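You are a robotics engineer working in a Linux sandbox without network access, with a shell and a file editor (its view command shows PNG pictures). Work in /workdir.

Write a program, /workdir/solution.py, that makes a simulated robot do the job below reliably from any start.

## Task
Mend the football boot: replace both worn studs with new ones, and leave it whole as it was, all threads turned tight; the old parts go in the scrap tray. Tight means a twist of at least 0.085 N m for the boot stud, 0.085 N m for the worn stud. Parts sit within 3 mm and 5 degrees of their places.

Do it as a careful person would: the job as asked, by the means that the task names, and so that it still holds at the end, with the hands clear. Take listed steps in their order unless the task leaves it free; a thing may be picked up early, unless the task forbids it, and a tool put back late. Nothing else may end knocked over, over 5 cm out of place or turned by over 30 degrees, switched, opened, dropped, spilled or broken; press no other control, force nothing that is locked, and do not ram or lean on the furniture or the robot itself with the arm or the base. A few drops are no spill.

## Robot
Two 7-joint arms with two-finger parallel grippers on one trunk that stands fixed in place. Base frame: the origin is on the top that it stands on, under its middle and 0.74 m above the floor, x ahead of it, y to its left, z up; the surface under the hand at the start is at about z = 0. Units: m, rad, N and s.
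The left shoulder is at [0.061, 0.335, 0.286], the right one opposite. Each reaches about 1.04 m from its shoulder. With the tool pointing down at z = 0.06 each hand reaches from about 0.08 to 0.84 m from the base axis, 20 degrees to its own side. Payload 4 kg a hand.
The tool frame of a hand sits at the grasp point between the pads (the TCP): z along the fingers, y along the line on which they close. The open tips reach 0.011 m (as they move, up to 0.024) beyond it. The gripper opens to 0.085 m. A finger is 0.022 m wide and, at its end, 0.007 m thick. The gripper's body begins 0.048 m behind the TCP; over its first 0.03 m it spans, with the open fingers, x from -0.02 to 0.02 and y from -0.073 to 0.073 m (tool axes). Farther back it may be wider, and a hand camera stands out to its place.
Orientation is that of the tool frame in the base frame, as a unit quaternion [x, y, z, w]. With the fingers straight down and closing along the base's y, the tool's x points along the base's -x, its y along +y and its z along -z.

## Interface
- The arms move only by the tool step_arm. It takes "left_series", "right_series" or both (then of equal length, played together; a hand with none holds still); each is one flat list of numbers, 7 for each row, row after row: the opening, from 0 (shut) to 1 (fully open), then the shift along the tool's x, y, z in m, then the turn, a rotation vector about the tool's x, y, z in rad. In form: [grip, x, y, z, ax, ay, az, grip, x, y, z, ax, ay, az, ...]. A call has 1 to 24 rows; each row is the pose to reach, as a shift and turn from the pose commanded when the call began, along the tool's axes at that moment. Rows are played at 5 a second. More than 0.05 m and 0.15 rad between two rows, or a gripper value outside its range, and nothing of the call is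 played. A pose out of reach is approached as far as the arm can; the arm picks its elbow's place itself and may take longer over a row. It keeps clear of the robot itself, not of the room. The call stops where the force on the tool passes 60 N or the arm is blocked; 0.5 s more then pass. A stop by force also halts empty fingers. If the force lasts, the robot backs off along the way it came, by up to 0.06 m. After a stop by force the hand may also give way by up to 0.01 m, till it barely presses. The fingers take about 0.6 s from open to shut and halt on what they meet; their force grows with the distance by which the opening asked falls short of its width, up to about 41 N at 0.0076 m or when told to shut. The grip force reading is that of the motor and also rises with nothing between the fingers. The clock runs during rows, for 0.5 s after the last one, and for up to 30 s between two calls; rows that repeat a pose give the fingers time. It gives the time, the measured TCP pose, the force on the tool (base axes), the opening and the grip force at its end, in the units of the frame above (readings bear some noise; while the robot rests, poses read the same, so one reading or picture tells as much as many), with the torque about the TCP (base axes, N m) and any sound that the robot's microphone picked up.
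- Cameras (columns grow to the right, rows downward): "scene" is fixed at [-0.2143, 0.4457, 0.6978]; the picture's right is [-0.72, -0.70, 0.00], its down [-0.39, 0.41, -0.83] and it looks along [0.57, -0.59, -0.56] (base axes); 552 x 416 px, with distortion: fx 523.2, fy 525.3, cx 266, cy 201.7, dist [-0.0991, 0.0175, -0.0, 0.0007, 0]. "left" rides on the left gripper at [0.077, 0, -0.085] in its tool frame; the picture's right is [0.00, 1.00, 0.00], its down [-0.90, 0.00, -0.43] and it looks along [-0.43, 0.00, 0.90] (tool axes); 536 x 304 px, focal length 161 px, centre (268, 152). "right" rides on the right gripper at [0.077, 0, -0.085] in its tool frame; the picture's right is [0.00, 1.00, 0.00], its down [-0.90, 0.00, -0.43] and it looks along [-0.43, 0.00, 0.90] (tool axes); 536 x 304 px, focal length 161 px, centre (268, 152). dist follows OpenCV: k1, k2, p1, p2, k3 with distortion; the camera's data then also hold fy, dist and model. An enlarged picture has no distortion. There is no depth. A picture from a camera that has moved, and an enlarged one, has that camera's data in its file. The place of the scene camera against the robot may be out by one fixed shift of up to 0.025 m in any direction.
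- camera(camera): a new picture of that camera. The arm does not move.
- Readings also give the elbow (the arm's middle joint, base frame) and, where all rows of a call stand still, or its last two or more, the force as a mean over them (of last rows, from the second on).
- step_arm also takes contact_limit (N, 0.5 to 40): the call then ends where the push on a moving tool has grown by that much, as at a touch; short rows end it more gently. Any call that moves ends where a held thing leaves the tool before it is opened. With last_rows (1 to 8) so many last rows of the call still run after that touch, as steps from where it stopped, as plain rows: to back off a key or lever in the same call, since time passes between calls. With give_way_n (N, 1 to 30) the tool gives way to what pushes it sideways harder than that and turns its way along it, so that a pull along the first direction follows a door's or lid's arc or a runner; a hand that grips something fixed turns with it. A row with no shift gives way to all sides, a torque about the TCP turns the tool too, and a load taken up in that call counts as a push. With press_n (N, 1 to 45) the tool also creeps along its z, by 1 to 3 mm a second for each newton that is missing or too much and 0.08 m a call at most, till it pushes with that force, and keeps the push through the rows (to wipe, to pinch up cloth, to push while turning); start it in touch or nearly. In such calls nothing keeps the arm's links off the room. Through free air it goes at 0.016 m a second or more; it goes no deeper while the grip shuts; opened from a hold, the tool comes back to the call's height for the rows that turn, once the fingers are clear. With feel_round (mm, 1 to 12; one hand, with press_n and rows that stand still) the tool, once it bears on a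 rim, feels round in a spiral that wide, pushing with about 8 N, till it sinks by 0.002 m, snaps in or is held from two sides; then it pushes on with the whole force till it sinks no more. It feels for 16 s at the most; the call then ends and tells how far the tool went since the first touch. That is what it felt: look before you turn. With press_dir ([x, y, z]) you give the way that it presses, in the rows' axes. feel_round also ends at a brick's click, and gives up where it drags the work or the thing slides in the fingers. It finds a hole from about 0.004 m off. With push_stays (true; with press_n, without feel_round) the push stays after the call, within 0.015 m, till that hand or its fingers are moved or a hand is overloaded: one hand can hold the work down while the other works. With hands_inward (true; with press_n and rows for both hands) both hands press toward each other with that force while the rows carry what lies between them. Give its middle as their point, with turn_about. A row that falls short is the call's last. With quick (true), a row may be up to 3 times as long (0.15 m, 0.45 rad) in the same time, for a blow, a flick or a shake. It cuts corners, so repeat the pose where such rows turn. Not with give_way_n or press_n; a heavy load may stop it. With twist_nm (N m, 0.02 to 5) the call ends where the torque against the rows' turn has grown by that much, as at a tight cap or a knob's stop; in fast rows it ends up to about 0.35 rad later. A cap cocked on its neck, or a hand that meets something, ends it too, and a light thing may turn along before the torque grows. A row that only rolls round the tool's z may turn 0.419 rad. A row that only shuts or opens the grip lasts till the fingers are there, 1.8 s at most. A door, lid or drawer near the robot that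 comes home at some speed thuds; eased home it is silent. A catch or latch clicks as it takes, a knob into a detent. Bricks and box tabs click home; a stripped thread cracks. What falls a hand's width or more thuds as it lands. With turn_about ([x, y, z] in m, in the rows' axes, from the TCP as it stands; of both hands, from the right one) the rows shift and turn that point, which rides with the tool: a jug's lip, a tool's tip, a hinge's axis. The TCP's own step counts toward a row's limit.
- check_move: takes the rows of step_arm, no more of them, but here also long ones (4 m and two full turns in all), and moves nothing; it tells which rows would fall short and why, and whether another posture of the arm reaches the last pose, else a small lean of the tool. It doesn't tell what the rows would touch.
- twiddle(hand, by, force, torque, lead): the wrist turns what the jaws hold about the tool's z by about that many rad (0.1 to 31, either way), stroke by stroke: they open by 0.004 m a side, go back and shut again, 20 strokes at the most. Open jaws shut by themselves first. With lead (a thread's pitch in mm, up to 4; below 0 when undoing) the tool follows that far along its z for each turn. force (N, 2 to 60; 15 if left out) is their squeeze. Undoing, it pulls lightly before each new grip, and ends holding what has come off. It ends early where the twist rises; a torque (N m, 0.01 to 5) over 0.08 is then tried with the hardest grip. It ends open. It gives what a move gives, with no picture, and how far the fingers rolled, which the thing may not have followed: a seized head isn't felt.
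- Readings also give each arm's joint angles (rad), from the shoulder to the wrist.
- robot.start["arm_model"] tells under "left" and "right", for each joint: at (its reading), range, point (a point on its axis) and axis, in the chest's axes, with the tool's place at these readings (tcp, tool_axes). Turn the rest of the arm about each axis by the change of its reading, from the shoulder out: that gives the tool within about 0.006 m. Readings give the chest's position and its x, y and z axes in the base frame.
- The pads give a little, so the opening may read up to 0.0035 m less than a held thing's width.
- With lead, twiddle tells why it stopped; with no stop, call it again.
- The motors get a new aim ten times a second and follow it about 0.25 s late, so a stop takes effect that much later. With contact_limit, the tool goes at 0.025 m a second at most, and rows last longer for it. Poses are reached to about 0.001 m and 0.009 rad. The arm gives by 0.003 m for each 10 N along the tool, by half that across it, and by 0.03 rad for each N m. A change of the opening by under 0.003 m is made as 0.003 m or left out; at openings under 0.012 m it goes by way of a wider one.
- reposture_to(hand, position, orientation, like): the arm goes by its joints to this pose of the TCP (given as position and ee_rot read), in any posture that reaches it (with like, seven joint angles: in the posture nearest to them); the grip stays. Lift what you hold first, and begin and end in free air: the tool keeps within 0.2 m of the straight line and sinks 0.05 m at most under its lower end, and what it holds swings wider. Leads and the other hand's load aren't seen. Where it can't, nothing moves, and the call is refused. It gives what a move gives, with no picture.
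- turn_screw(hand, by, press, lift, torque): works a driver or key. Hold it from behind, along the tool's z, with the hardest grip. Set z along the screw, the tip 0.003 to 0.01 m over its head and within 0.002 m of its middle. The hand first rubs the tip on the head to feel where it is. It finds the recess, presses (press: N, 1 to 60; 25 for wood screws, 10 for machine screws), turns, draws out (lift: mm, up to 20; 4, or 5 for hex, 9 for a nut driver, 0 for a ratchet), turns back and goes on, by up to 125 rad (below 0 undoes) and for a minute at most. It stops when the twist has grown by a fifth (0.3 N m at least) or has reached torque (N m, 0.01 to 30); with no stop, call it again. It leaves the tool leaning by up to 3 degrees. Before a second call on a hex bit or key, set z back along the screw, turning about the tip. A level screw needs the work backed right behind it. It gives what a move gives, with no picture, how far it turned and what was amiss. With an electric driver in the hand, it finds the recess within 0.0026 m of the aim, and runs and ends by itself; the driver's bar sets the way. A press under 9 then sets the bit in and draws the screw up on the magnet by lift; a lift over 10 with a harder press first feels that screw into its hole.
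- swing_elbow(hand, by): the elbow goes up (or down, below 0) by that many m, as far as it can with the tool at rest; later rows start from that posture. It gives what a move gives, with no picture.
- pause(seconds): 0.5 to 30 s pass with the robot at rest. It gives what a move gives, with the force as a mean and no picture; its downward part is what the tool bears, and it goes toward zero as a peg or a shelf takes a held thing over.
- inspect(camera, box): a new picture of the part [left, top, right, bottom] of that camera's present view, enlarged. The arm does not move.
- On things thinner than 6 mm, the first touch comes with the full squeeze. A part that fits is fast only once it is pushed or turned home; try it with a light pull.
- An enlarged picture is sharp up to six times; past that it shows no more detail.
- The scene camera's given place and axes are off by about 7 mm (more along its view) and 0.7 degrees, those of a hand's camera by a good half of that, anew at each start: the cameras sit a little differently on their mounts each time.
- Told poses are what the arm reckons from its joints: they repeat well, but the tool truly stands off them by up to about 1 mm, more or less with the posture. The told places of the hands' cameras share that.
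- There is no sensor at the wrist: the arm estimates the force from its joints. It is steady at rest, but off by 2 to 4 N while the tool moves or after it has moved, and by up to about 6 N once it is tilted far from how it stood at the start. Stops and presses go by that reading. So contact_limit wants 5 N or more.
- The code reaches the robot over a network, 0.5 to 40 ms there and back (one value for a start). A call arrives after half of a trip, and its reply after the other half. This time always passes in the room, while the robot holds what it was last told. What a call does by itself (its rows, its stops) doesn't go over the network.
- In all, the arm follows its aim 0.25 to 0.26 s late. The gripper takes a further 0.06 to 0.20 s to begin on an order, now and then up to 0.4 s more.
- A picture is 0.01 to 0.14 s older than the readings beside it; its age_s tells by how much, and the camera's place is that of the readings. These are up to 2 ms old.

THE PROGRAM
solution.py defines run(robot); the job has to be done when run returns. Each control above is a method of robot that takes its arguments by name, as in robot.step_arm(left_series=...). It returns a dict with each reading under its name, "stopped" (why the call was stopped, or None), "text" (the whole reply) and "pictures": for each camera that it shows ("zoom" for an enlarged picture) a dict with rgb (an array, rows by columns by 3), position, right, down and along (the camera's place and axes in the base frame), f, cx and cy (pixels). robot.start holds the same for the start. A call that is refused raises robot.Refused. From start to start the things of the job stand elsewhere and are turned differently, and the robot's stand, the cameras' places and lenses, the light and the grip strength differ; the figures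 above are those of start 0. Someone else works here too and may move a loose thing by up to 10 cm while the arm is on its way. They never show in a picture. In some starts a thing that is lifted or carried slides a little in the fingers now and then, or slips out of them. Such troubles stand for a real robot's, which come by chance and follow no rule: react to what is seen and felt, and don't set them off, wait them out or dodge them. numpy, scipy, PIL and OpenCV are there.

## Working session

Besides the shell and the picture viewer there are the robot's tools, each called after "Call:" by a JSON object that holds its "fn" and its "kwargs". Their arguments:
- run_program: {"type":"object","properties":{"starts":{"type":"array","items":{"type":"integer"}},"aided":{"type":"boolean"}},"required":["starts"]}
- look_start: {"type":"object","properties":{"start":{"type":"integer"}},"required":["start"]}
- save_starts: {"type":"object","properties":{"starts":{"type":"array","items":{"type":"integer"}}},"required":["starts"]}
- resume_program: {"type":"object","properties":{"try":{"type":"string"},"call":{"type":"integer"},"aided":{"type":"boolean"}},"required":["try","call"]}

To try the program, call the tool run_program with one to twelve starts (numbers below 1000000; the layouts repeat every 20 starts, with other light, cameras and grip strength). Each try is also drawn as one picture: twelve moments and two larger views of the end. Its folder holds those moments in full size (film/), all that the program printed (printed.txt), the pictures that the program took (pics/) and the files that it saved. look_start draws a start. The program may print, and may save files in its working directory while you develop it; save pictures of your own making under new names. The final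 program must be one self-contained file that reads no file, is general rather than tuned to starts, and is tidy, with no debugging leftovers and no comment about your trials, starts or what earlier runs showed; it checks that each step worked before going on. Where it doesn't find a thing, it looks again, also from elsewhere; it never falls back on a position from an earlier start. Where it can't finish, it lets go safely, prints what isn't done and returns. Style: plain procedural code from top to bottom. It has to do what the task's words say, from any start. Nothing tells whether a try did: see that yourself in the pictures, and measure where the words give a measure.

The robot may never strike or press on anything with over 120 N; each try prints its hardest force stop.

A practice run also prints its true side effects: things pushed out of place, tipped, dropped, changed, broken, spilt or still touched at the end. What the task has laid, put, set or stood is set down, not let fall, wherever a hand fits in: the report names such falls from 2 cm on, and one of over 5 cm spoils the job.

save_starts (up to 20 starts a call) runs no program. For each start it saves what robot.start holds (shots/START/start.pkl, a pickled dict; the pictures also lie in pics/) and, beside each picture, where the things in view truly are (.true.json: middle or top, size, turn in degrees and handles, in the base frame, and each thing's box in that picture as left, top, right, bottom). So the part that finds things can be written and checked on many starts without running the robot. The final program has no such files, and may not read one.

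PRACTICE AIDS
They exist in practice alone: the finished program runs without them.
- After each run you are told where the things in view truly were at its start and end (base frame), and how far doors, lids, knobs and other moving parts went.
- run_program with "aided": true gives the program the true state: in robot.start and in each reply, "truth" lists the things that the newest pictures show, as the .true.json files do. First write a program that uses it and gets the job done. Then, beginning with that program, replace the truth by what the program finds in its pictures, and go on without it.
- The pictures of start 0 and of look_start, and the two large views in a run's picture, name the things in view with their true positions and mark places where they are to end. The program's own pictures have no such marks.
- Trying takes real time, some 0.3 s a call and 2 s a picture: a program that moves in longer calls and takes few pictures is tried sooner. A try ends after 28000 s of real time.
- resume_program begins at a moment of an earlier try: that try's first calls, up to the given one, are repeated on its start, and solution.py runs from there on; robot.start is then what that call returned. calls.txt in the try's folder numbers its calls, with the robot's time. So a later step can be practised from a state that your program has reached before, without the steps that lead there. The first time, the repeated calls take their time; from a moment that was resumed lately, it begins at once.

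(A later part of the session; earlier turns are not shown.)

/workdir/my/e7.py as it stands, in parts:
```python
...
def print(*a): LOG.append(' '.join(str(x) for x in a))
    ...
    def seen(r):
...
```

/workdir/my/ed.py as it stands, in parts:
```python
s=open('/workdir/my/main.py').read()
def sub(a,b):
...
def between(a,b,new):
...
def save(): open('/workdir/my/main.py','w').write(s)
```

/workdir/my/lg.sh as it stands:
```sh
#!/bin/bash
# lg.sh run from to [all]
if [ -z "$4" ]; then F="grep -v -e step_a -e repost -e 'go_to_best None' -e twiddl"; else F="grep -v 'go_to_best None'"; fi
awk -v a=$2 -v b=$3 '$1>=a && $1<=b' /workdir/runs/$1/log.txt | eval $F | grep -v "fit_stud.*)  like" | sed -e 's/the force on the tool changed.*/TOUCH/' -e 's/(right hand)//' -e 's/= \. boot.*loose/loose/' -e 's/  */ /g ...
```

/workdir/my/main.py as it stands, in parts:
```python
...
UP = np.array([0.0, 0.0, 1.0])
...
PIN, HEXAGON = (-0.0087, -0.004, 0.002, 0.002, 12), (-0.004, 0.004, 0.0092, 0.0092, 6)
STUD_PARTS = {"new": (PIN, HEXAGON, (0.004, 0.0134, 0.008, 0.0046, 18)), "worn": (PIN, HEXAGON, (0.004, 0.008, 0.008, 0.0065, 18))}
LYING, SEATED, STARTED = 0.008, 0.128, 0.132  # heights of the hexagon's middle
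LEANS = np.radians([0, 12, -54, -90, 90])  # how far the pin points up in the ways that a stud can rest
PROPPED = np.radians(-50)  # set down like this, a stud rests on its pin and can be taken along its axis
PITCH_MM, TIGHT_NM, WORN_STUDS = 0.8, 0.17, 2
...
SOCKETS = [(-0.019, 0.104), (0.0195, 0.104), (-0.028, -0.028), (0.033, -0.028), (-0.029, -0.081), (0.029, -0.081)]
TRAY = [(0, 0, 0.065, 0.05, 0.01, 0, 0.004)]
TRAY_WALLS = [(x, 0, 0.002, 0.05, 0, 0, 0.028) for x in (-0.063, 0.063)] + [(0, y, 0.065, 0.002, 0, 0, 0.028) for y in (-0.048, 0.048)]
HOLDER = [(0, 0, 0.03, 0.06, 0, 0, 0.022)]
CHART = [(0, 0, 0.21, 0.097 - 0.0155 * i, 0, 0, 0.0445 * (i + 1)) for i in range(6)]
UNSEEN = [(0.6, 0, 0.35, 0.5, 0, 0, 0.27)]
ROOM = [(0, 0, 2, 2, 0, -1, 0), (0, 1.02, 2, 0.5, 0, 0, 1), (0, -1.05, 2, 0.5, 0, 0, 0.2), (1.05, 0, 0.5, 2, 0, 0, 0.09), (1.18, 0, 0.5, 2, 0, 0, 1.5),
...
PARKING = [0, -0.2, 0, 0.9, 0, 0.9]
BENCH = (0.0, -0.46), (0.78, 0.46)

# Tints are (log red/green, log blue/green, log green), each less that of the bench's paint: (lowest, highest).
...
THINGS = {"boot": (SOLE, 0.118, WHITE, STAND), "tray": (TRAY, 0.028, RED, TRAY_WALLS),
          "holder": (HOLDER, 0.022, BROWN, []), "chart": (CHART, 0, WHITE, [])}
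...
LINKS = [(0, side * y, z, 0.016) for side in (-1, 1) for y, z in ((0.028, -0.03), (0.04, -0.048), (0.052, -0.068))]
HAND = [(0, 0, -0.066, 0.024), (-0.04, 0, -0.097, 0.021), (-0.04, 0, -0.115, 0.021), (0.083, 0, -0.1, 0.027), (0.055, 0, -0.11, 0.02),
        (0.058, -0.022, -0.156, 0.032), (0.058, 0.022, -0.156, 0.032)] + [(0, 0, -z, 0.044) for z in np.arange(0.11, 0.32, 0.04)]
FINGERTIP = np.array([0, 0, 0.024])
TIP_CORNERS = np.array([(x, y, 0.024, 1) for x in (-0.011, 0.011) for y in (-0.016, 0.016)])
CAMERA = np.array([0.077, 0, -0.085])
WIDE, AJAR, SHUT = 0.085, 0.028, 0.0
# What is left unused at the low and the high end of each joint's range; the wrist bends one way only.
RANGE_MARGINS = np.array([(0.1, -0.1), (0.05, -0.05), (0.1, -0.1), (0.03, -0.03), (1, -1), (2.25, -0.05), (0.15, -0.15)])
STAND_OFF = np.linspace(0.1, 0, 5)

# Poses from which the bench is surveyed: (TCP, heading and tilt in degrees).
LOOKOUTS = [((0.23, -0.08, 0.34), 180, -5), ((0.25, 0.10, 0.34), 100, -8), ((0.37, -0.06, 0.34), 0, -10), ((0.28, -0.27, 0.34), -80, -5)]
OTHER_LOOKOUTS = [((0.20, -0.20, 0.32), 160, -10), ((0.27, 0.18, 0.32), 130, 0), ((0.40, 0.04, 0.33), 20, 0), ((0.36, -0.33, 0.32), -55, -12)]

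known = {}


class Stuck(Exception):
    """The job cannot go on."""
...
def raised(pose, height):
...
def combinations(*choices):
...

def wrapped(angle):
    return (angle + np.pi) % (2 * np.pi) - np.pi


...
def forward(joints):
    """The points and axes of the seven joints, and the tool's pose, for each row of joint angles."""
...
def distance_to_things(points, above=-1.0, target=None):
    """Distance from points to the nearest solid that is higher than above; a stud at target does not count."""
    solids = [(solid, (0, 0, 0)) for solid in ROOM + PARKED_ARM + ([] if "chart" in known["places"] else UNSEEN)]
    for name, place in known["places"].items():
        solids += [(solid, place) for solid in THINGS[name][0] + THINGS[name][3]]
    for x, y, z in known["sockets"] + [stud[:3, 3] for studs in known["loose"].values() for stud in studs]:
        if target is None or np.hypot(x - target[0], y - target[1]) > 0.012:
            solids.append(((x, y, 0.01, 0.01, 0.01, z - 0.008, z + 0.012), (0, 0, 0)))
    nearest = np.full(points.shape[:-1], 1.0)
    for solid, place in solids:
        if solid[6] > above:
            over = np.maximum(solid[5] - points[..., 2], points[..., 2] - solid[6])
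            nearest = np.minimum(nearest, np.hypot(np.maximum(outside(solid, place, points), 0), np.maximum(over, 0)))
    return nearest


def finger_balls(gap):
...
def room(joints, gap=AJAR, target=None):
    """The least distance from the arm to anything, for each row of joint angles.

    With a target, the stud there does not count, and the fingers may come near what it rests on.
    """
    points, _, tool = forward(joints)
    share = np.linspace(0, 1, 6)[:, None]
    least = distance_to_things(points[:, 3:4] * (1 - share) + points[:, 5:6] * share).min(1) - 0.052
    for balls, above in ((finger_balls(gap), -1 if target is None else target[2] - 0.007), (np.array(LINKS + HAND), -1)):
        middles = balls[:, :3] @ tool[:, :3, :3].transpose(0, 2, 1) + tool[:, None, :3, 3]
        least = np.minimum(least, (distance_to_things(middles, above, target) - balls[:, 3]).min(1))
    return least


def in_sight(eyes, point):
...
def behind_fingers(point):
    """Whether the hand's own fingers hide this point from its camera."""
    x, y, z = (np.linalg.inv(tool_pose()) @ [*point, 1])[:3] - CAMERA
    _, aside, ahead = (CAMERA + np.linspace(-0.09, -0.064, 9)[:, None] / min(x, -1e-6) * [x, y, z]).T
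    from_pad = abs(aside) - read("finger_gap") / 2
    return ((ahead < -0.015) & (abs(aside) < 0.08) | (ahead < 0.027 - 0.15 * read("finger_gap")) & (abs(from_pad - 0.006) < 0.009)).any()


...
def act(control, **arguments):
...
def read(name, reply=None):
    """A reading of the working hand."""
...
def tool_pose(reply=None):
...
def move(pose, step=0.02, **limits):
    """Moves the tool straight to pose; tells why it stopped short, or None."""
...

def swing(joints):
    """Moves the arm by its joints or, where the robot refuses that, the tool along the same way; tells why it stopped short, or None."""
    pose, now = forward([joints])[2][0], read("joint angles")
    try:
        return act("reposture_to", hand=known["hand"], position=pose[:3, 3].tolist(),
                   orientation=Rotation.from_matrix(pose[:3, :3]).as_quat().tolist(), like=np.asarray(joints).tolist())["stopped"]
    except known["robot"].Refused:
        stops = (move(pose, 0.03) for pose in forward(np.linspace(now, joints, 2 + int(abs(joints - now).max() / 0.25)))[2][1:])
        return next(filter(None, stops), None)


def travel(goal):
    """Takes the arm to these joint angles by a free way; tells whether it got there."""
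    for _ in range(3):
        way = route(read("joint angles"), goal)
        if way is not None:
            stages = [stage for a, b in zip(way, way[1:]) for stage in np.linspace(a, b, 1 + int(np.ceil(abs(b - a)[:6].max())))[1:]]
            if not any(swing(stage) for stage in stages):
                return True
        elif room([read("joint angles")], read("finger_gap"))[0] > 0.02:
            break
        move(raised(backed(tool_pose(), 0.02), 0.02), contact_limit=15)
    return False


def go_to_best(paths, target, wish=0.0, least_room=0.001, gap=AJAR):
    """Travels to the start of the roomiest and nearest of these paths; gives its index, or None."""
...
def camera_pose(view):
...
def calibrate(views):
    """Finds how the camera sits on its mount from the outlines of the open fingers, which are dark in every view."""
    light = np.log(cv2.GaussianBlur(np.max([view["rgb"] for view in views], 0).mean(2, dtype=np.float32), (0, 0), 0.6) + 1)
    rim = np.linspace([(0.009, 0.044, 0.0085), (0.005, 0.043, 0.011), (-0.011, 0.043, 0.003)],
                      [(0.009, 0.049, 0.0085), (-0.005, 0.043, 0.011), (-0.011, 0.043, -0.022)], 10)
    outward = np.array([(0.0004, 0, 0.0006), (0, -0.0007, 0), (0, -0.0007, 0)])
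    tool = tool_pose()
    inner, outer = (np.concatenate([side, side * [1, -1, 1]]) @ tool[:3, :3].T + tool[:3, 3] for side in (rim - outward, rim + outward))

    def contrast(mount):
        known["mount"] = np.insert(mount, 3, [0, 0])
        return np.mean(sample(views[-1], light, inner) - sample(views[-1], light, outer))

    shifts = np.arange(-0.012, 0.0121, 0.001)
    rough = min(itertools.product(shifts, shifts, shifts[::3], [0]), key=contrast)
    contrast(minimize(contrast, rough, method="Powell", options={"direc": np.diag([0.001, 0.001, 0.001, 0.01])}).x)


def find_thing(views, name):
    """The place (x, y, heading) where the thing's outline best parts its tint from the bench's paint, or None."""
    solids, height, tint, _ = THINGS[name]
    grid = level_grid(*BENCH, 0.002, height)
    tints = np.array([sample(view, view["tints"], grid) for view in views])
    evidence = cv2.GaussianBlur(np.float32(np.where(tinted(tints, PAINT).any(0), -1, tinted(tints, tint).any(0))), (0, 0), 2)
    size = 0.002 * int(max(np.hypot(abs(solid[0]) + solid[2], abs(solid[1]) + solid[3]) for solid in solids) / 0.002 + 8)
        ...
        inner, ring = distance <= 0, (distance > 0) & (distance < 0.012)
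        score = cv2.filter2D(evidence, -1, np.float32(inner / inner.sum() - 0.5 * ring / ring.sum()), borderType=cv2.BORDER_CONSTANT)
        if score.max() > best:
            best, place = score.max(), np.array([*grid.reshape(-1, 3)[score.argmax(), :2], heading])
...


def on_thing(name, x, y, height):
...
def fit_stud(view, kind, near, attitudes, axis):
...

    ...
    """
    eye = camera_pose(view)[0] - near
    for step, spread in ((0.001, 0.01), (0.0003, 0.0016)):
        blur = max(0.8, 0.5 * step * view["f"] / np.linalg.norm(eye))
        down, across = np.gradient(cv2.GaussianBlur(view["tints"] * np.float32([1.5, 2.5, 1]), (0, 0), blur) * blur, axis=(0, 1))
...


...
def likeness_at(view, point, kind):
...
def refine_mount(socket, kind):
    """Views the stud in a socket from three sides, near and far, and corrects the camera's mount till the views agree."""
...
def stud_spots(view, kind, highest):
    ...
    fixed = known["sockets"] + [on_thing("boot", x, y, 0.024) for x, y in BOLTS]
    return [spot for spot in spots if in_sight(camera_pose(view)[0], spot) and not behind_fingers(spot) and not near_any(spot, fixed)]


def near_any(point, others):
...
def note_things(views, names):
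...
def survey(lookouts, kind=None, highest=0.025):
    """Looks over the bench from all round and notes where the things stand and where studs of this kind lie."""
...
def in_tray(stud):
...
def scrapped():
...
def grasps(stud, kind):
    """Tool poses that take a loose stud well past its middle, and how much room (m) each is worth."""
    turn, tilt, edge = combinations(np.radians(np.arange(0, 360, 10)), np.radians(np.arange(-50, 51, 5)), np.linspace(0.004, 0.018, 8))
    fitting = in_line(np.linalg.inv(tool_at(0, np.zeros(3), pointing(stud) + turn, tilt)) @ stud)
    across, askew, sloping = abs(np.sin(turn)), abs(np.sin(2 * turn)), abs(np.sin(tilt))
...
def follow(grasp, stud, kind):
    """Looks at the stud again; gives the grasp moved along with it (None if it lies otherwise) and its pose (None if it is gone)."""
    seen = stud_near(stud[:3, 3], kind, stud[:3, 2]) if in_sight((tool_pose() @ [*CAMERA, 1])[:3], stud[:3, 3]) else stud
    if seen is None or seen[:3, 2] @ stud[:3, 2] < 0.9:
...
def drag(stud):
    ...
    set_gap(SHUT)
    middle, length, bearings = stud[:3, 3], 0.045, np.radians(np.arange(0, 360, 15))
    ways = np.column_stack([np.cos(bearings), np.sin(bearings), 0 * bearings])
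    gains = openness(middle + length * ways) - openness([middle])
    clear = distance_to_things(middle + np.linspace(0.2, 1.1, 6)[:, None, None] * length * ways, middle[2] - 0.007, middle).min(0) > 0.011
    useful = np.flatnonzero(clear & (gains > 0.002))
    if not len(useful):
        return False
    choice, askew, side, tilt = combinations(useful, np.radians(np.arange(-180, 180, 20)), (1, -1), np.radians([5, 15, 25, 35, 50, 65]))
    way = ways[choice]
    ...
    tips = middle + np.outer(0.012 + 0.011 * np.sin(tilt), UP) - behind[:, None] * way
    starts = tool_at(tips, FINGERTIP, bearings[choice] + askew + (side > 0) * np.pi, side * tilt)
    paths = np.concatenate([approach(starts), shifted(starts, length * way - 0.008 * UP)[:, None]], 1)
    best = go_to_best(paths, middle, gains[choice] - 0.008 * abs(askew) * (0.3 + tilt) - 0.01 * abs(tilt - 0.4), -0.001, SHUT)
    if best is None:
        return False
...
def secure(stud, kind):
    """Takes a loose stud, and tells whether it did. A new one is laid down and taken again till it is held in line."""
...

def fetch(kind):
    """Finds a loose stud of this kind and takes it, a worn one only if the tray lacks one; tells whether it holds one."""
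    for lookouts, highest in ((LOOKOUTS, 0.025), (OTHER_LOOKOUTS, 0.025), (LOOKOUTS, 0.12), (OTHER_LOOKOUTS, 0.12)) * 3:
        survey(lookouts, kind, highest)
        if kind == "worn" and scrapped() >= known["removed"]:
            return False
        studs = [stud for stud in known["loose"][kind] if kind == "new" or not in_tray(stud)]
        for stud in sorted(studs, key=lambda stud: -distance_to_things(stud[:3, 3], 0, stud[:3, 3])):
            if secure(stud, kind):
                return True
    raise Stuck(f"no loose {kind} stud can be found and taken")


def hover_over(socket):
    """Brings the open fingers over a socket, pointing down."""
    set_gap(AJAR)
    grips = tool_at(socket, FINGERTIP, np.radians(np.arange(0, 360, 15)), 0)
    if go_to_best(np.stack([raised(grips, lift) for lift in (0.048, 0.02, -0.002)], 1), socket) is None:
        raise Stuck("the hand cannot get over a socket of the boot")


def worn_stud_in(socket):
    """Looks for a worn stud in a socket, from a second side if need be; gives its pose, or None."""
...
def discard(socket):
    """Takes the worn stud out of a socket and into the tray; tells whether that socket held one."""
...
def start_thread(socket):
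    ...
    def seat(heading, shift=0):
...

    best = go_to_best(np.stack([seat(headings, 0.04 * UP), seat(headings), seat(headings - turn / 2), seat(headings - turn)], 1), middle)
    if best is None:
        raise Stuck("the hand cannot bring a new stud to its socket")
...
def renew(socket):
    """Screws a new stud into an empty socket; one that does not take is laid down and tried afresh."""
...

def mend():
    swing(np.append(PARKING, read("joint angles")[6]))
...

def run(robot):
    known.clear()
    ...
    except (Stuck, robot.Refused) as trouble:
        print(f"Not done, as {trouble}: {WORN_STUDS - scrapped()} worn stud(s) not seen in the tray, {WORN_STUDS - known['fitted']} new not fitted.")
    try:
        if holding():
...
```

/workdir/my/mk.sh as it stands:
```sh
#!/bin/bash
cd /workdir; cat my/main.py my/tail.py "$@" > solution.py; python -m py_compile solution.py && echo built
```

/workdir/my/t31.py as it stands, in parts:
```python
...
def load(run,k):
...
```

```bash
cd /workdir; ls runs/036_start97 | head -20; ls runs/036_start97 | wc -l; ls runs/036_start97/film; python3 - <<'E'
import pickle,numpy as np,glob
from PIL import Image
ims=[]
for n in (164,166,169,173,218,225):
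    try:
        p,r,m,t=pickle.load(open(f'runs/036_start97/p{n:03d}.pkl','rb'))
    except Exception as e:
        print(n,e); continue
    for k,v in p.items():
        print(n,k,v['rgb'].shape)
        ims.append(Image.fromarray(v['rgb']).resize((536,304)))
    if n==225: print(t)
W=Image.new('RGB',(536*3,304*2))
for i,im in enumerate(ims[:6]): W.paste(im,((i%3)*536,(i//3)*304))
W.save('my/m.png')
E
```

```text
calls.txt
film
film.png
k002_survey.pkl
k011_refine_mount.pkl
k023_discard.pkl
k023_worn_stud_in.pkl
k026_unscrew.pkl
k052_scrap.pkl
k064_discard.pkl
k064_worn_stud_in.pkl
k067_unscrew.pkl
k091_scrap.pkl
k104_fetch.pkl
k104_renew.pkl
k104_survey.pkl
k119_take.pkl
k128_take.pkl
k135_pinch.pkl
k140_lay_in_the_open.pkl
181
00_0s.png
01_29s.png
02_103s.png
03_183s.png
04_263s.png
05_338s.png
06_495s.png
07_613s.png
08_761s.png
09_943s.png
10_1292s.png
11_1473s.png
164 zoom (304, 536, 3)
166 zoom (304, 536, 3)
169 zoom (304, 536, 3)
173 zoom (304, 536, 3)
218 zoom (304, 536, 3)
225 right (304, 536, 3)
[{'name': 'boot stud', 'centre': [0.411, -0.356, 0.008], 'size': [0.018, 0.016, 0.022], 'yaw': -175.0, 'tilt': 102, 'foot_top_z': [-0.002, 0.018]}, {'name': 'boot stud', 'centre': [0.272, 0.054, 0.13], 'size': [0.018, 0.016, 0.022], 'yaw': 180.0, 'tilt': 0, 'foot_top_z': [0.119, 0.141]}, {'name': 'boot stud', 'centre': [0.224, -0.078, 0.13], 'size': [0.018, 0.016, 0.022], 'yaw': 180.0, 'tilt': 0, 'foot_top_z': [0.119, 0.141]}, {'name': 'boot stud', 'centre': [0.379, -0.354, 0.008], 'size': [0.018, 0.016, 0.022], 'yaw': 101.0, 'tilt': 102, 'foot_top_z': [-0.002, 0.018]}, {'name': 'boot stud', 'centre': [0.223, -0.131, 0.13], 'size': [0.018, 0.016, 0.022], 'yaw': 180.0, 'tilt': 0, 'foot_top_z': [0.119, 0.141]}, {'name': 'boot stud', 'centre': [0.281, -0.131, 0.13], 'size':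 [0.018, 0.016, 0.022], 'yaw': 180.0, 'tilt': 0, 'foot_top_z': [0.119, 0.141]}, {'name': 'worn stud', 'centre': [0.124, 0.097, 0.013], 'size': [0.018, 0.016, 0.017], 'yaw': 30.0, 'tilt': 0, 'foot_top_z': [0.004, 0.021]}, {'name': 'worn stud', 'centre': [0.163, 0.133, 0.013], 'size': [0.018, 0.016, 0.017], 'yaw': -61.0, 'tilt': 0, 'foot_top_z': [0.004, 0.021]}, {'name': 'scrap tin', 'top': [0.149, 0.114, 0.004], 'size': [0.124, 0.094], 'yaw': -123.0}, {'name': 'stud holder', 'centre': [0.235, -0.265, 0.011], 'size': [0.06, 0.12, 0.022], 'yaw': -90.0, 'tilt': 0, 'foot_top_z': [0.0, 0.022]}, {'name': 'stud chart', 'centre': [0.481, 0.015, 0.133], 'size': [0.42, 0.193, 0.265], 'yaw': -91.0, 'tilt': 0, 'foot_top_z': [0.0, 0.265]}, {'name': 'scrap tray', 'centre': [0.149, 0.114, 0.014], 'size': [0.13, 0.1, 0.028], 'yaw': -123.0, 'tilt': 0, 'foot_top_z': [0.0, 0.028]}]
```

View /workdir/my/m.png

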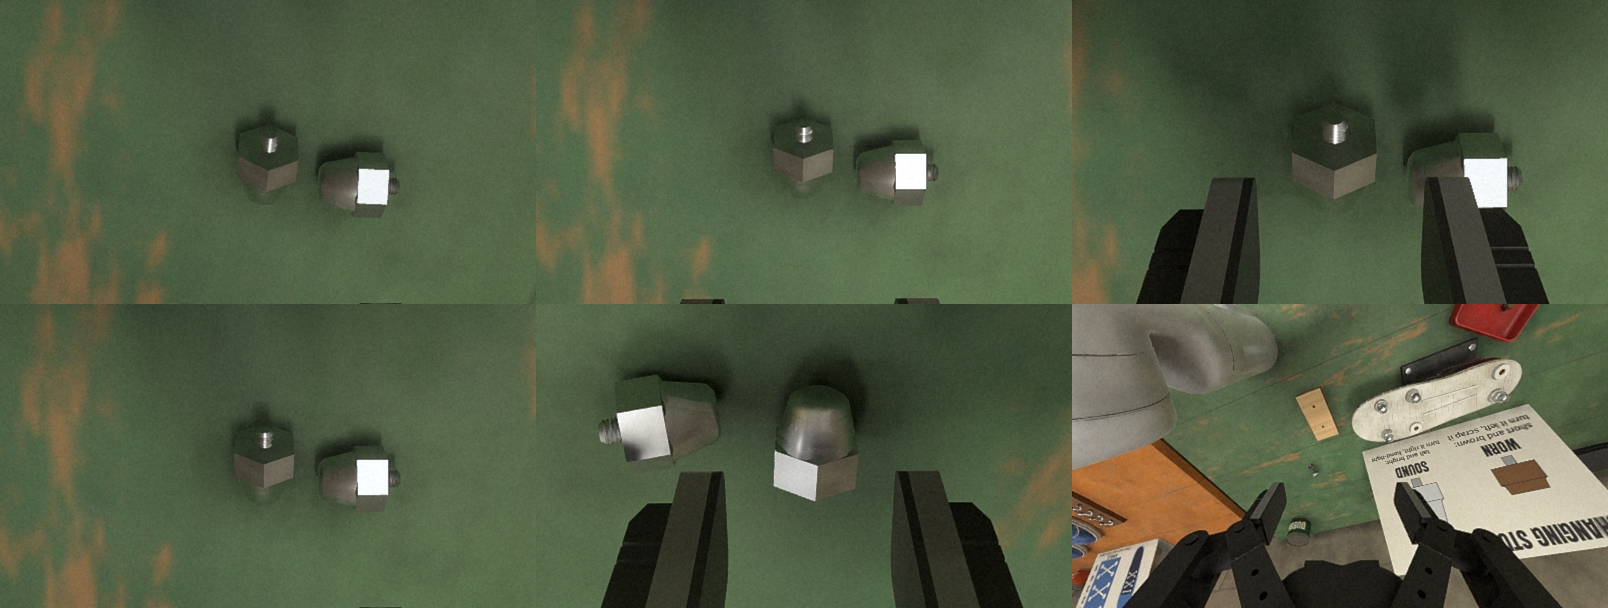

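```bash
cd /workdir; W=230 my/lg.sh 036_start97 104 152; W=230 my/lg.sh 036_start97 222 260; python3 - <<'E'
import pickle
s=pickle.load(open('/workdir/runs/036_start97/start.pkl','rb'))
for t in s['truth']:
    if 'stud' in t['name']: print(t)
E
```

```text
104 479 < scrap = None 
104 479 < discard = True 
104 479 > renew [0.2310 0.0542 0.1280]
104 479 > fetch new
104 479 > survey . new 0.025
108 487 < fit_stud new [0.1240 -0.2780 0.0080] = (P(127.6 -275.2 8.0 h26 l-0),0.458) TRUE boot [0.127, -0.278, 0.008] y-63.0 t90 like 0.85 0.05
109 487 < fit_stud new [0.3340 -0.3120 0.0080] = (P(330.9 -311.2 8.0 h-168 l-0),0.558) TRUE boot [0.336, -0.311, 0.008] y102.0 t90 like 0.83 0.02
119 505 < survey loose P(127.6 -275.2 8.0 h26 l-0) P(330.9 -311.2 8.0 h-168 l-0) P(122.2 96.9 12.0 h-120 l-90) P(161.5 132.9 12.0 h-90 l-90)
119 505 > take P(330.9 -311.2 8.0 h-168 l-0) new
122 518 < go_to_best [0.3309 -0.3112 0.0080] . = 1733 of 3456 room 15 tool P(339.7 -309.3 26.5 h-168 l50) q [ 0.1 0.9 -0. 1.5 0.1 1.5 0. ]
123 518 < fit_stud new [0.3309 -0.3112 0.0080] = (P(331.4 -311.0 8.0 h-168 l-0),0.668) TRUE boot [0.336, -0.311, 0.008] y102.0 t90 like 0.93 0.04
128 528 < take = None 
128 528 > take P(127.6 -275.2 8.0 h26 l-0) new
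130 533 < go_to_best [0.1276 -0.2752 0.0080] . = 3270 of 3456 room 8 tool P(132.4 -275.5 27.0 h-174 l55) q [ 0.2 0.5 -0. 2.3 -0.1 1. -0.1]
131 533 < fit_stud new [0.1276 -0.2752 0.0080] = (P(127.1 -276.0 8.0 h30 l-0),0.653) TRUE boot [0.127, -0.278, 0.008] y-63.0 t90 like 0.44 0.05
135 540 < fit_stud new [0.1271 -0.2760 0.0080] = (P(127.3 -275.5 8.0 h28 l-0),0.649) TRUE boot [0.127, -0.278, 0.008] y-63.0 t90 like 0.44 0.05
135 540 > pinch P(132.1 -275.8 27.0 h-174 l55) P(127.3 -275.5 8.0 h28 l-0)
138 546 < pinch = None held P(6.3 -0.0 18.2 h-180 l-35)
140 551 < take = None 
140 551 > lay_in_the_open
141 556 < go_to_best [0.1400 -0.4200 0.0080] . = 1769 of 2788 room 17 tool P(350.9 -305.2 26.5 h100 l55) q [-0.6 0.6 0. 2. -0.5 1. -0.4]
146 569 < lay_in_the_open = P(350.0 -300.0 8.0 h-80 l-0) 
147 569 < fit_stud new [0.3500 -0.3000 0.0080] = (P(349.9 -301.8 8.0 h-70 l12),0.564) TRUE boot [0.349, -0.3, 0.008] y-152.0 t90 like 0.39 0.02
147 569 > take P(349.9 -301.8 8.0 h-70 l12) new
148 574 < go_to_best [0.3499 -0.3018 0.0080] . = 31 of 3456 room 32 tool P(350.7 -304.0 26.9 h110 l80) q [-0.1 0.3 0. 2.2 -0.3 0.7 -0.9]
149 574 < fit_stud new [0.3499 -0.3018 0.0080] = (P(349.4 -301.6 8.0 h-60 l-0),0.742) TRUE boot [0.349, -0.3, 0.008] y-152.0 t90 like 0.76 0.03
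152 579 < fit_stud new [0.3494 -0.3016 0.0080] = (P(349.3 -301.4 8.0 h-62 l-0),0.694) TRUE boot [0.349, -0.3, 0.008] y-152.0 t90 like 0.69 0.04
152 579 > pinch P(350.5 -303.4 26.9 h120 l80) P(349.3 -301.4 8.0 h-62 l-0)
222 721 < fit_stud new [0.4094 -0.3593 0.0080] = (P(409.9 -358.8 8.0 h-86 l12),0.631) TRUE boot [0.411, -0.356, 0.008] y-175.0 t102 like 0.74 0.10
222 721 < take = P(409.9 -358.8 8.0 h-86 l12) 
222 721 > survey . new 0.025
226 726 < fit_stud new [0.4100 -0.3580 0.0080] = (P(411.2 -356.1 8.0 h-2 l-54),0.453) TRUE boot [0.411, -0.356, 0.008] y-175.0 t102 like 0.87 0.03
234 738 < fit_stud new [0.3740 -0.3560 0.0080] = (P(374.6 -355.1 8.0 h-170 l12),0.455) TRUE boot [0.379, -0.354, 0.008] y101.0 t102 like 0.85 0.01
242 745 < survey loose P(411.2 -356.1 8.0 h-2 l-54) P(374.6 -355.1 8.0 h-170 l12) P(122.2 96.9 12.0 h-120 l-90) P(161.5 132.9 12.0 h-90 l-90)
242 745 > take P(411.2 -356.1 8.0 h-2 l-54) new
244 758 < go_to_best [0.4112 -0.3561 0.0080] . = 48 of 3456 room 21 tool P(412.2 -356.1 27.0 h178 l90) q [-0.1 0.4 0. 2.1 -0. 0.7 0. ]
245 758 < fit_stud new [0.4112 -0.3561 0.0080] = (P(409.4 -358.2 8.0 h-88 l12),0.559) TRUE boot [0.411, -0.356, 0.008] y-175.0 t102 like 0.73 0.09
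245 758 < take = P(409.4 -358.2 8.0 h-88 l12) 
245 758 > take P(409.4 -358.2 8.0 h-88 l12) new
246 761 < go_to_best [0.4094 -0.3582 0.0080] . = 912 of 3456 room 18 tool P(410.3 -355.9 25.0 h-178 l90) q [-0.1 0.4 -0. 2.1 0. 0.7 0.1]
247 761 < fit_stud new [0.4094 -0.3582 0.0080] = (P(409.6 -358.0 8.0 h-86 l12),0.644) TRUE boot [0.411, -0.356, 0.008] y-175.0 t102 like 0.72 0.10
251 767 < fit_stud new [0.4096 -0.3580 0.0080] = (P(409.5 -358.1 8.0 h-86 l12),0.673) TRUE boot [0.411, -0.356, 0.008] y-175.0 t102 like 0.62 0.14
251 767 > pinch P(410.4 -355.8 25.0 h-178 l90) P(409.5 -358.1 8.0 h-86 l12)
254 774 < pinch = None held P(-0.8 0.0 15.5 h-90 l-0)
256 779 < take = None 
256 779 > lay_in_the_open
257 782 < go_to_best [0.1400 -0.4200 0.0080] . = 1557 of 2376 room 30 tool P(350.9 -420.2 23.5 h170 l90) q [-0.3 0.3 0. 2.2 -0. 0.6 0.1]
{'name': 'boot stud', 'centre': [0.127, -0.278, 0.008], 'size': [0.018, 0.016, 0.022], 'yaw': -63.0, 'tilt': 90, 'foot_top_z': [0.0, 0.016]}
{'name': 'boot stud', 'centre': [0.272, 0.054, 0.13], 'size': [0.018, 0.016, 0.022], 'yaw': 180.0, 'tilt': 0, 'foot_top_z': [0.119, 0.141]}
{'name': 'boot stud', 'centre': [0.224, -0.078, 0.13], 'size': [0.018, 0.016, 0.022], 'yaw': 180.0, 'tilt': 0, 'foot_top_z': [0.119, 0.141]}
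{'name': 'boot stud', 'centre': [0.336, -0.311, 0.008], 'size': [0.018, 0.016, 0.022], 'yaw': 102.0, 'tilt': 90, 'foot_top_z': [0.0, 0.016]}
{'name': 'boot stud', 'centre': [0.223, -0.131, 0.13], 'size': [0.018, 0.016, 0.022], 'yaw': 180.0, 'tilt': 0, 'foot_top_z': [0.119, 0.141]}
{'name': 'boot stud', 'centre': [0.281, -0.131, 0.13], 'size': [0.018, 0.016, 0.022], 'yaw': 180.0, 'tilt': 0, 'foot_top_z': [0.119, 0.141]}
{'name': 'worn stud', 'centre': [0.233, 0.054, 0.127], 'size': [0.018, 0.016, 0.017], 'yaw': 180.0, 'tilt': 0, 'foot_top_z': [0.119, 0.136]}
{'name': 'worn stud', 'centre': [0.285, -0.078, 0.127], 'size': [0.018, 0.016, 0.017], 'yaw': 180.0, 'tilt': 0, 'foot_top_z': [0.119, 0.136]}
{'name': 'stud chart', 'centre': [0.481, 0.015, 0.133], 'size': [0.42, 0.193, 0.265], 'yaw': -91.0, 'tilt': 0, 'foot_top_z': [0.0, 0.265]}
{'name': 'stud holder', 'centre': [0.235, -0.265, 0.011], 'size': [0.06, 0.12, 0.022], 'yaw': -90.0, 'tilt': 0, 'foot_top_z': [0.0, 0.022]}
```

```bash
cd /workdir; cp my/main.py my/main_v6.py; cat my/ed.py; python3 - <<'E'
s=open('my/main.py').read()
old=s[s.index('def fetch(kind):'):s.index('def hover_over(socket):')]
new='''def fetch(kind):
    """Finds a loose stud of this kind and takes it, a worn one only if the tray lacks one; tells whether it holds one.

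    Each attempt begins with a fresh survey, since studs may have been moved; the least tried and most open one comes first.
    """
    def promise(stud):
        return distance_to_things(stud[:3, 3], 0, stud[:3, 3]) - sum(near_any(stud[:3, 3], [spot]) for spot in tried)

    tried = []
    for lookouts, highest in ((LOOKOUTS, 0.025), (OTHER_LOOKOUTS, 0.025), (LOOKOUTS, 0.12), (OTHER_LOOKOUTS, 0.12)) * 4:
        survey(lookouts, kind, highest)
        if kind == "worn" and scrapped() >= known["removed"]:
            return False
        stud = max((stud for stud in known["loose"][kind] if kind == "new" or not in_tray(stud)), key=promise, default=None)
        if stud is not None:
            tried.append(stud[:3, 3])
            if secure(stud, kind):
                return True
    raise Stuck(f"no loose {kind} stud can be found and taken")


'''
open('my/main.py','w').write(s.replace(old,new))
import ast,re
s=open('my/main.py').read()
t=ast.parse(s)
names=set()
for n in t.body:
    if isinstance(n,ast.FunctionDef): names.add(n.name)
    if isinstance(n,ast.Assign):
        for x in ast.walk(n.targets[0]):
            if isinstance(x,ast.Name): names.add(x.id)
for n in sorted(names):
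    c=len(re.findall(r'\b'+n+r'\b',s))
    if c<2: print('unused',n)
print([ (i+1,len(l)) for i,l in enumerate(s.split('\n')) if len(l)>130])
E
python3 -m pyflakes my/main.py; cat my/mk.sh
```

```text
s=open('/workdir/my/main.py').read()
def sub(a,b):
    global s
    assert s.count(a)==1,(s.count(a),a)
    s=s.replace(a,b)
def between(a,b,new):
    global s
    i=s.index(a); j=s.index(b,i) if b else len(s)
    s=s[:i]+new+s[j:]
def save(): open('/workdir/my/main.py','w').write(s)
unused run
[(17, 131), (31, 135), (35, 151), (37, 138), (54, 134), (65, 137), (66, 142), (209, 137), (298, 137), (313, 133), (391, 136), (414, 133), (532, 134), (609, 135), (625, 133), (693, 138), (697, 136), (889, 137), (949, 137), (972, 149)]
#!/bin/bash
cd /workdir; cat my/main.py my/tail.py "$@" > solution.py; python -m py_compile solution.py && echo built
python3.13: No module named pyflakes
```

```bash
cd /workdir; python3 - <<'E'
exec(open('my/ed.py').read())
sub('''STUD_PARTS = {"new": (PIN, HEXAGON, (0.004, 0.0134, 0.008, 0.0046, 18)), "worn": (PIN, HEXAGON, (0.004, 0.008, 0.008, 0.0065, 18))}
''','''STUD_PARTS = {"new": (PIN, HEXAGON, (0.004, 0.0134, 0.008, 0.0046, 18)),
              "worn": (PIN, HEXAGON, (0.004, 0.008, 0.008, 0.0065, 18))}
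''')
sub('''TRAY_WALLS = [(x, 0, 0.002, 0.05, 0, 0, 0.028) for x in (-0.063, 0.063)] + [(0, y, 0.065, 0.002, 0, 0, 0.028) for y in (-0.048, 0.048)]
''','''TRAY_WALLS = [wall for side in (-1, 1)
              for wall in ((side * 0.063, 0, 0.002, 0.05, 0, 0, 0.028), (0, side * 0.048, 0.065, 0.002, 0, 0, 0.028))]
''')
between('UNSEEN = [','BENCH = ','''
# Solids in the base frame: the bench with what borders it, the robot's body, and where the chart may be till it is seen.
ROOM = [(0, 0, 2, 2, 0, -1, 0), (0, 1.02, 2, 0.5, 0, 0, 1), (0, -1.05, 2, 0.5, 0, 0, 0.2),
        (1.05, 0, 0.5, 2, 0, 0, 0.09), (1.18, 0, 0.5, 2, 0, 0, 1.5)]
BODY = [(0, 0, 0.055, 0.055, 0.055, 0, 0.1), (-0.02, 0, 0.103, 0.03, 0, 0.075, 0.105),
        (-0.015, 0, 0.035, 0.025, 0.02, 0.1, 0.2), (-0.055, 0, 0.05, 0.025, 0.02, 0.2, 0.6),
        (0.06, -0.33, 0.055, 0.055, 0.055, 0, 0.34), (0.06, 0.33, 0.055, 0.055, 0.055, 0, 0.34)]
PARKED_ARM = [(0.04, 0.33, 0.08, 0.07, 0.06, 0, 0.8)]
UNSEEN = [(0.6, 0, 0.35, 0.5, 0, 0, 0.27)]
PARKING = [0, -0.2, 0, 0.9, 0, 0.9]  # joint angles of the parked arm
''')
sub('''BENCH = (0.0, -0.46), (0.78, 0.46)
''','''BENCH = (0.0, -0.46), (0.78, 0.46)  # corners of the area that is searched
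''')
sub('''    solids = [(solid, (0, 0, 0)) for solid in ROOM + PARKED_ARM + ([] if "chart" in known["places"] else UNSEEN)]
''','''    solids = [(solid, (0, 0, 0)) for solid in ROOM + BODY + PARKED_ARM + ([] if "chart" in known["places"] else UNSEEN)]
''')
between('HAND = [(0, 0, -0.066','FINGERTIP = ','''HAND = [(0, 0, -0.066, 0.024), (-0.04, 0, -0.097, 0.021), (-0.04, 0, -0.115, 0.021), (0.083, 0, -0.1, 0.027),
        (0.055, 0, -0.11, 0.02), (0.058, -0.022, -0.156, 0.032), (0.058, 0.022, -0.156, 0.032)]
WRIST = [(0, 0, -z, 0.044) for z in np.arange(0.11, 0.32, 0.04)]
''')
sub('np.array(LINKS + HAND)','np.array(LINKS + HAND + WRIST)')
sub('''STAND_OFF = np.linspace(0.1, 0, 5)
''','''STAND_OFF = np.linspace(0.1, 0, 5)  # how far back along the fingers the steps of an approach lie
''')
sub('''WIDE, AJAR, SHUT = 0.085, 0.028, 0.0
''','''WIDE, AJAR, SHUT = 0.085, 0.028, 0.0  # gaps between the fingers
''')
between('LOOKOUTS = [((0.23','known = {}','''LOOKOUTS = [((0.23, -0.08, 0.34), 180, -5), ((0.25, 0.10, 0.34), 100, -8),
            ((0.37, -0.06, 0.34), 0, -10), ((0.28, -0.27, 0.34), -80, -5)]
OTHER_LOOKOUTS = [((0.20, -0.20, 0.32), 160, -10), ((0.27, 0.18, 0.32), 130, 0),
                  ((0.40, 0.04, 0.33), 20, 0), ((0.36, -0.33, 0.32), -55, -12)]

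''')
sub('known = {}\n','known = {}  # the robot, its last reading, and all that has been found out so far; run() fills it\n')
sub('''    return ((ahead < -0.015) & (abs(aside) < 0.08) | (ahead < 0.027 - 0.15 * read("finger_gap")) & (abs(from_pad - 0.006) < 0.009)).any()
''','''    behind_links = (ahead < -0.015) & (abs(aside) < 0.08)
    behind_pads = (ahead < 0.027 - 0.15 * read("finger_gap")) & (abs(from_pad - 0.006) < 0.009)
    return (behind_links | behind_pads).any()
''')
between('def swing(joints):','def travel(goal):','''def swing(joints):
    """Moves the arm by its joints or, if that is refused, the tool along the same way; tells why it stopped short, or None."""
    pose, now = forward([joints])[2][0], read("joint angles")
    try:
        return act("reposture_to", hand=known["hand"], position=pose[:3, 3].tolist(), like=np.asarray(joints).tolist(),
                   orientation=Rotation.from_matrix(pose[:3, :3]).as_quat().tolist())["stopped"]
    except known["robot"].Refused:
        poses = forward(np.linspace(now, joints, 2 + int(abs(joints - now).max() / 0.25)))[2]
        return next(filter(None, (move(pose, 0.03) for pose in poses[1:])), None)


''')
sub('''            stages = [stage for a, b in zip(way, way[1:]) for stage in np.linspace(a, b, 1 + int(np.ceil(abs(b - a)[:6].max())))[1:]]
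''','''            stages = [stage for a, b in zip(way, way[1:])
                      for stage in np.linspace(a, b, 1 + int(np.ceil(abs(b - a)[:6].max())))[1:]]
''')
sub('''    inner, outer = (np.concatenate([side, side * [1, -1, 1]]) @ tool[:3, :3].T + tool[:3, 3] for side in (rim - outward, rim + outward))
''','''    inner, outer = (np.concatenate([side, side * [1, -1, 1]]) @ tool[:3, :3].T + tool[:3, 3]
                    for side in (rim - outward, rim + outward))
''')
sub('''        score = cv2.filter2D(evidence, -1, np.float32(inner / inner.sum() - 0.5 * ring / ring.sum()), borderType=cv2.BORDER_CONSTANT)
''','''        template = np.float32(inner / inner.sum() - 0.5 * ring / ring.sum())
        score = cv2.filter2D(evidence, -1, template, borderType=cv2.BORDER_CONSTANT)
''')
sub('''    return [spot for spot in spots if in_sight(camera_pose(view)[0], spot) and not behind_fingers(spot) and not near_any(spot, fixed)]
''','''    eye = camera_pose(view)[0]
    return [spot for spot in spots if in_sight(eye, spot) and not behind_fingers(spot) and not near_any(spot, fixed)]
''')
sub('''    turn, tilt, edge = combinations(np.radians(np.arange(0, 360, 10)), np.radians(np.arange(-50, 51, 5)), np.linspace(0.004, 0.018, 8))
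''','''    turn, tilt, edge = combinations(bearings(10), np.radians(np.arange(-50, 51, 5)), np.linspace(0.004, 0.018, 8))
''')
sub('''    """Looks at the stud again; gives the grasp moved along with it (None if it lies otherwise) and its pose (None if it is gone)."""
''','''    """Looks at the stud again; gives the grasp moved along with it (None if it lies otherwise) and its pose (None if gone)."""
''')
sub('''def wrapped(angle):''','''def bearings(step):
    """Headings all round, so many degrees apart."""
    return np.radians(np.arange(0, 360, step))


def wrapped(angle):''')
sub('''    middle, length, bearings = stud[:3, 3], 0.045, np.radians(np.arange(0, 360, 15))
    ways = np.column_stack([np.cos(bearings), np.sin(bearings), 0 * bearings])
''','''    middle, length, headings = stud[:3, 3], 0.045, bearings(15)
    ways = np.column_stack([np.cos(headings), np.sin(headings), 0 * headings])
''')
sub('''    clear = distance_to_things(middle + np.linspace(0.2, 1.1, 6)[:, None, None] * length * ways, middle[2] - 0.007, middle).min(0) > 0.011
    useful = np.flatnonzero(clear & (gains > 0.002))
''','''    tracks = middle + np.linspace(0.2, 1.1, 6)[:, None, None] * length * ways
    useful = np.flatnonzero((distance_to_things(tracks, middle[2] - 0.007, middle).min(0) > 0.011) & (gains > 0.002))
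''')
sub('''combinations(useful, np.radians(np.arange(-180, 180, 20)), (1, -1), np.radians([5, 15, 25, 35, 50, 65]))''',
    '''combinations(useful, bearings(20) - np.pi, (1, -1), np.radians([5, 15, 25, 35, 50, 65]))''')
sub('bearings[choice] + askew','headings[choice] + askew')
sub('''    best = go_to_best(paths, middle, gains[choice] - 0.008 * abs(askew) * (0.3 + tilt) - 0.01 * abs(tilt - 0.4), -0.001, SHUT)
''','''    wish = gains[choice] - 0.008 * abs(askew) * (0.3 + tilt) - 0.01 * abs(tilt - 0.4)
    best = go_to_best(paths, middle, wish, -0.001, SHUT)
''')
import re
s=re.sub(r'np\.radians\(np\.arange\(0, 360, (\d+)\)\)',r'bearings(\1)',s)
sub('''    best = go_to_best(np.stack([seat(headings, 0.04 * UP), seat(headings), seat(headings - turn / 2), seat(headings - turn)], 1), middle)
''','''    paths = np.stack([seat(headings, 0.04 * UP), seat(headings), seat(headings - turn / 2), seat(headings - turn)], 1)
    best = go_to_best(paths, middle)
''')
between('def mend():','def run(robot):','''def find_boot():
    """Finds the things on the bench and the boot's sockets, those that look worn first, and settles the camera's mount."""
    def wear(socket):
        return sum(likeness_at(view, on_thing("boot", *socket, SEATED), "worn") for view in views)

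    for lookouts in (LOOKOUTS, OTHER_LOOKOUTS, LOOKOUTS):
        views = survey(lookouts)
        if {"boot", "tray"} <= set(known["places"]):
            break
    else:
        raise Stuck("the boot and the scrap tray cannot be found")
    worn_first = sorted(SOCKETS, key=wear, reverse=True)
    known["sockets"] = [on_thing("boot", *socket, SEATED) for socket in worn_first]
    refine_mount(known["sockets"][0], "worn")
    note_things(views, THINGS)
    known["sockets"] = [on_thing("boot", *socket, SEATED) for socket in worn_first]


def mend():
    """Parks the left arm, scraps the worn studs and fits the new ones."""
    swing(np.append(PARKING, read("joint angles")[6]))
    known["hand"] = "right"
    move(raised(tool_pose(), max(0, 0.38 - tool_pose()[2, 3])))
    find_boot()
    empty = []
    for socket in known["sockets"]:
        if len(empty) < WORN_STUDS and discard(socket):
            empty.append(socket)
    for socket in empty:
        renew(socket)
        known["fitted"] += 1
    if len(empty) < WORN_STUDS:
        raise Stuck("a worn stud cannot be found on the boot")


''')
sub('''        print(f"Not done, as {trouble}: {WORN_STUDS - scrapped()} worn stud(s) not seen in the tray, {WORN_STUDS - known['fitted']} new not fitted.")
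''','''        print(f"Not done, as {trouble}: {WORN_STUDS - scrapped()} worn stud(s) not seen in the tray,",
              f"{WORN_STUDS - known['fitted']} new stud(s) not fitted.")
''')
save()
print([ (i+1,len(l)) for i,l in enumerate(s.split('\n')) if len(l)>128])
import ast
print([n.name for n in ast.parse(s).body if isinstance(n,ast.FunctionDef) and not ast.get_docstring(n)])
E
grep -n "bearings" my/main.py
```

```text
[(207, 129), (474, 129), (754, 130)]
['pose_of', 'shifted', 'raised', 'backed', 'approach', 'combinations', 'wrapped', 'arm_model', 'finger_balls', 'in_sight', 'act', 'tool_pose', 'set_gap', 'holding', 'camera_pose', 'project', 'sample', 'level_grid', 'tinted', 'with_tints', 'picture', 'on_thing', 'likeness_at', 'near_any', 'note_things', 'in_tray', 'scrapped', 'lowest_tip', 'run']
127:def bearings(step):
518:    headings, stations = bearings(20), ((0, 0.2), (0, 0.05), (np.pi / 2, 0.05), (np.pi, 0.05), (np.pi, 0.2))
629:    turn, tilt, edge = combinations(bearings(10), np.radians(np.arange(-50, 51, 5)), np.linspace(0.004, 0.018, 8))
702:    spot, heading, tilt = combinations(spots, bearings(20), np.radians([-35, -20, -8, 8, 20, 35]))
710:    middle, length, headings = stud[:3, 3], 0.045, bearings(15)
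717:    choice, askew, side, tilt = combinations(useful, bearings(20) - np.pi, (1, -1), np.radians([5, 15, 25, 35, 50, 65]))
756:    spot, heading, side = combinations(spots[distance_to_things(spots, 0) > 0.04], bearings(20), (1, -1))
819:    grips = tool_at(socket, FINGERTIP, bearings(15), 0)
873:        spot, heading, tilt = combinations(spots, bearings(30), np.radians([0, 20, -20, 40]))
905:    middle, headings, turn = np.array([*socket[:2], STARTED]), bearings(10), np.radians(50)
```

```bash
cd /workdir; python3 - <<'E'
exec(open('my/ed.py').read())
import re
docs={
'approach':'For each pose, the path that leads to it along the fingers.',
'combinations':'All combinations of the choices, as one array for each.',
'in_sight':'Whether nothing stands between these places of the camera and a stud at point.',
'act':'Uses a control of the robot and keeps its readings.',
'holding':'Whether the shut fingers stand as far apart as a stud keeps them.',
'camera_pose':"The place and axes of a view's camera, corrected for how it sits on its mount.",
'project':'The pixels at which points show in a view.',
'sample':"The values of a view's image at points; NaN outside it.",
'with_tints':"The view with each pixel's tint against the bench's paint added.",
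'on_thing':"The point in the base frame that has these coordinates in a thing's own axes.",
'likeness_at':'How well the tints round a point suit a stud of this kind.',
'scrapped':'How many worn studs were last seen in the tray.',
'lowest_tip':'The height of the lowest corner of the fingertips in these poses.',
'run':'Does the job or prints what is left of it, and ends with the hand empty and clear.',
}
for n,d in docs.items():
    s,c=re.subn(r'(def %s\([^\n]*\):\n)'%n, lambda m:m.group(1)+'    """%s"""\n'%d, s); assert c==1,n
save()
E
sed -n '208,211p;480,484p' my/main.py; awk 'length>128{print NR": "$0}' my/main.py; my/mk.sh
```

```text
    least = distance_to_things(points[:, 3:4] * (1 - share) + points[:, 5:6] * share).min(1) - 0.052
    for balls, above in ((finger_balls(gap), -1 if target is None else target[2] - 0.007), (np.array(LINKS + HAND + WRIST), -1)):
        middles = balls[:, :3] @ tool[:, :3, :3].transpose(0, 2, 1) + tool[:, None, :3, 3]
        least = np.minimum(least, (distance_to_things(middles, above, target) - balls[:, 3]).min(1))
    """
    eye = camera_pose(view)[0] - near
    for step, spread in ((0.001, 0.01), (0.0003, 0.0016)):
        blur = max(0.8, 0.5 * step * view["f"] / np.linalg.norm(eye))
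        down, across = np.gradient(cv2.GaussianBlur(view["tints"] * np.float32([1.5, 2.5, 1]), (0, 0), blur) * blur, axis=(0, 1))
209:     for balls, above in ((finger_balls(gap), -1 if target is None else target[2] - 0.007), (np.array(LINKS + HAND + WRIST), -1)):
484:         down, across = np.gradient(cv2.GaussianBlur(view["tints"] * np.float32([1.5, 2.5, 1]), (0, 0), blur) * blur, axis=(0, 1))
767:     """Lays the held stud where there is room to take it again, propped on its pin if the hold allows; gives its intended pose."""
built
```

```bash
cd /workdir; python3 - <<'E'
exec(open('my/ed.py').read())
sub('''    for balls, above in ((finger_balls(gap), -1 if target is None else target[2] - 0.007), (np.array(LINKS + HAND + WRIST), -1)):
''','''    rest = -1 if target is None else target[2] - 0.007
    for balls, above in ((finger_balls(gap), rest), (np.array(LINKS + HAND + WRIST), -1)):
''')
sub('''        down, across = np.gradient(cv2.GaussianBlur(view["tints"] * np.float32([1.5, 2.5, 1]), (0, 0), blur) * blur, axis=(0, 1))
''','''        smooth = cv2.GaussianBlur(view["tints"] * np.float32([1.5, 2.5, 1]), (0, 0), blur)
        down, across = np.gradient(smooth * blur, axis=(0, 1))
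''')
sub('''Lays the held stud where there is room to take it again, propped on its pin if the hold allows; gives its intended pose.''','''Lays the held stud where there is room to retake it, propped on its pin if the hold allows; gives its intended pose.''')
save()
E
my/mk.sh
```

```text
built
```

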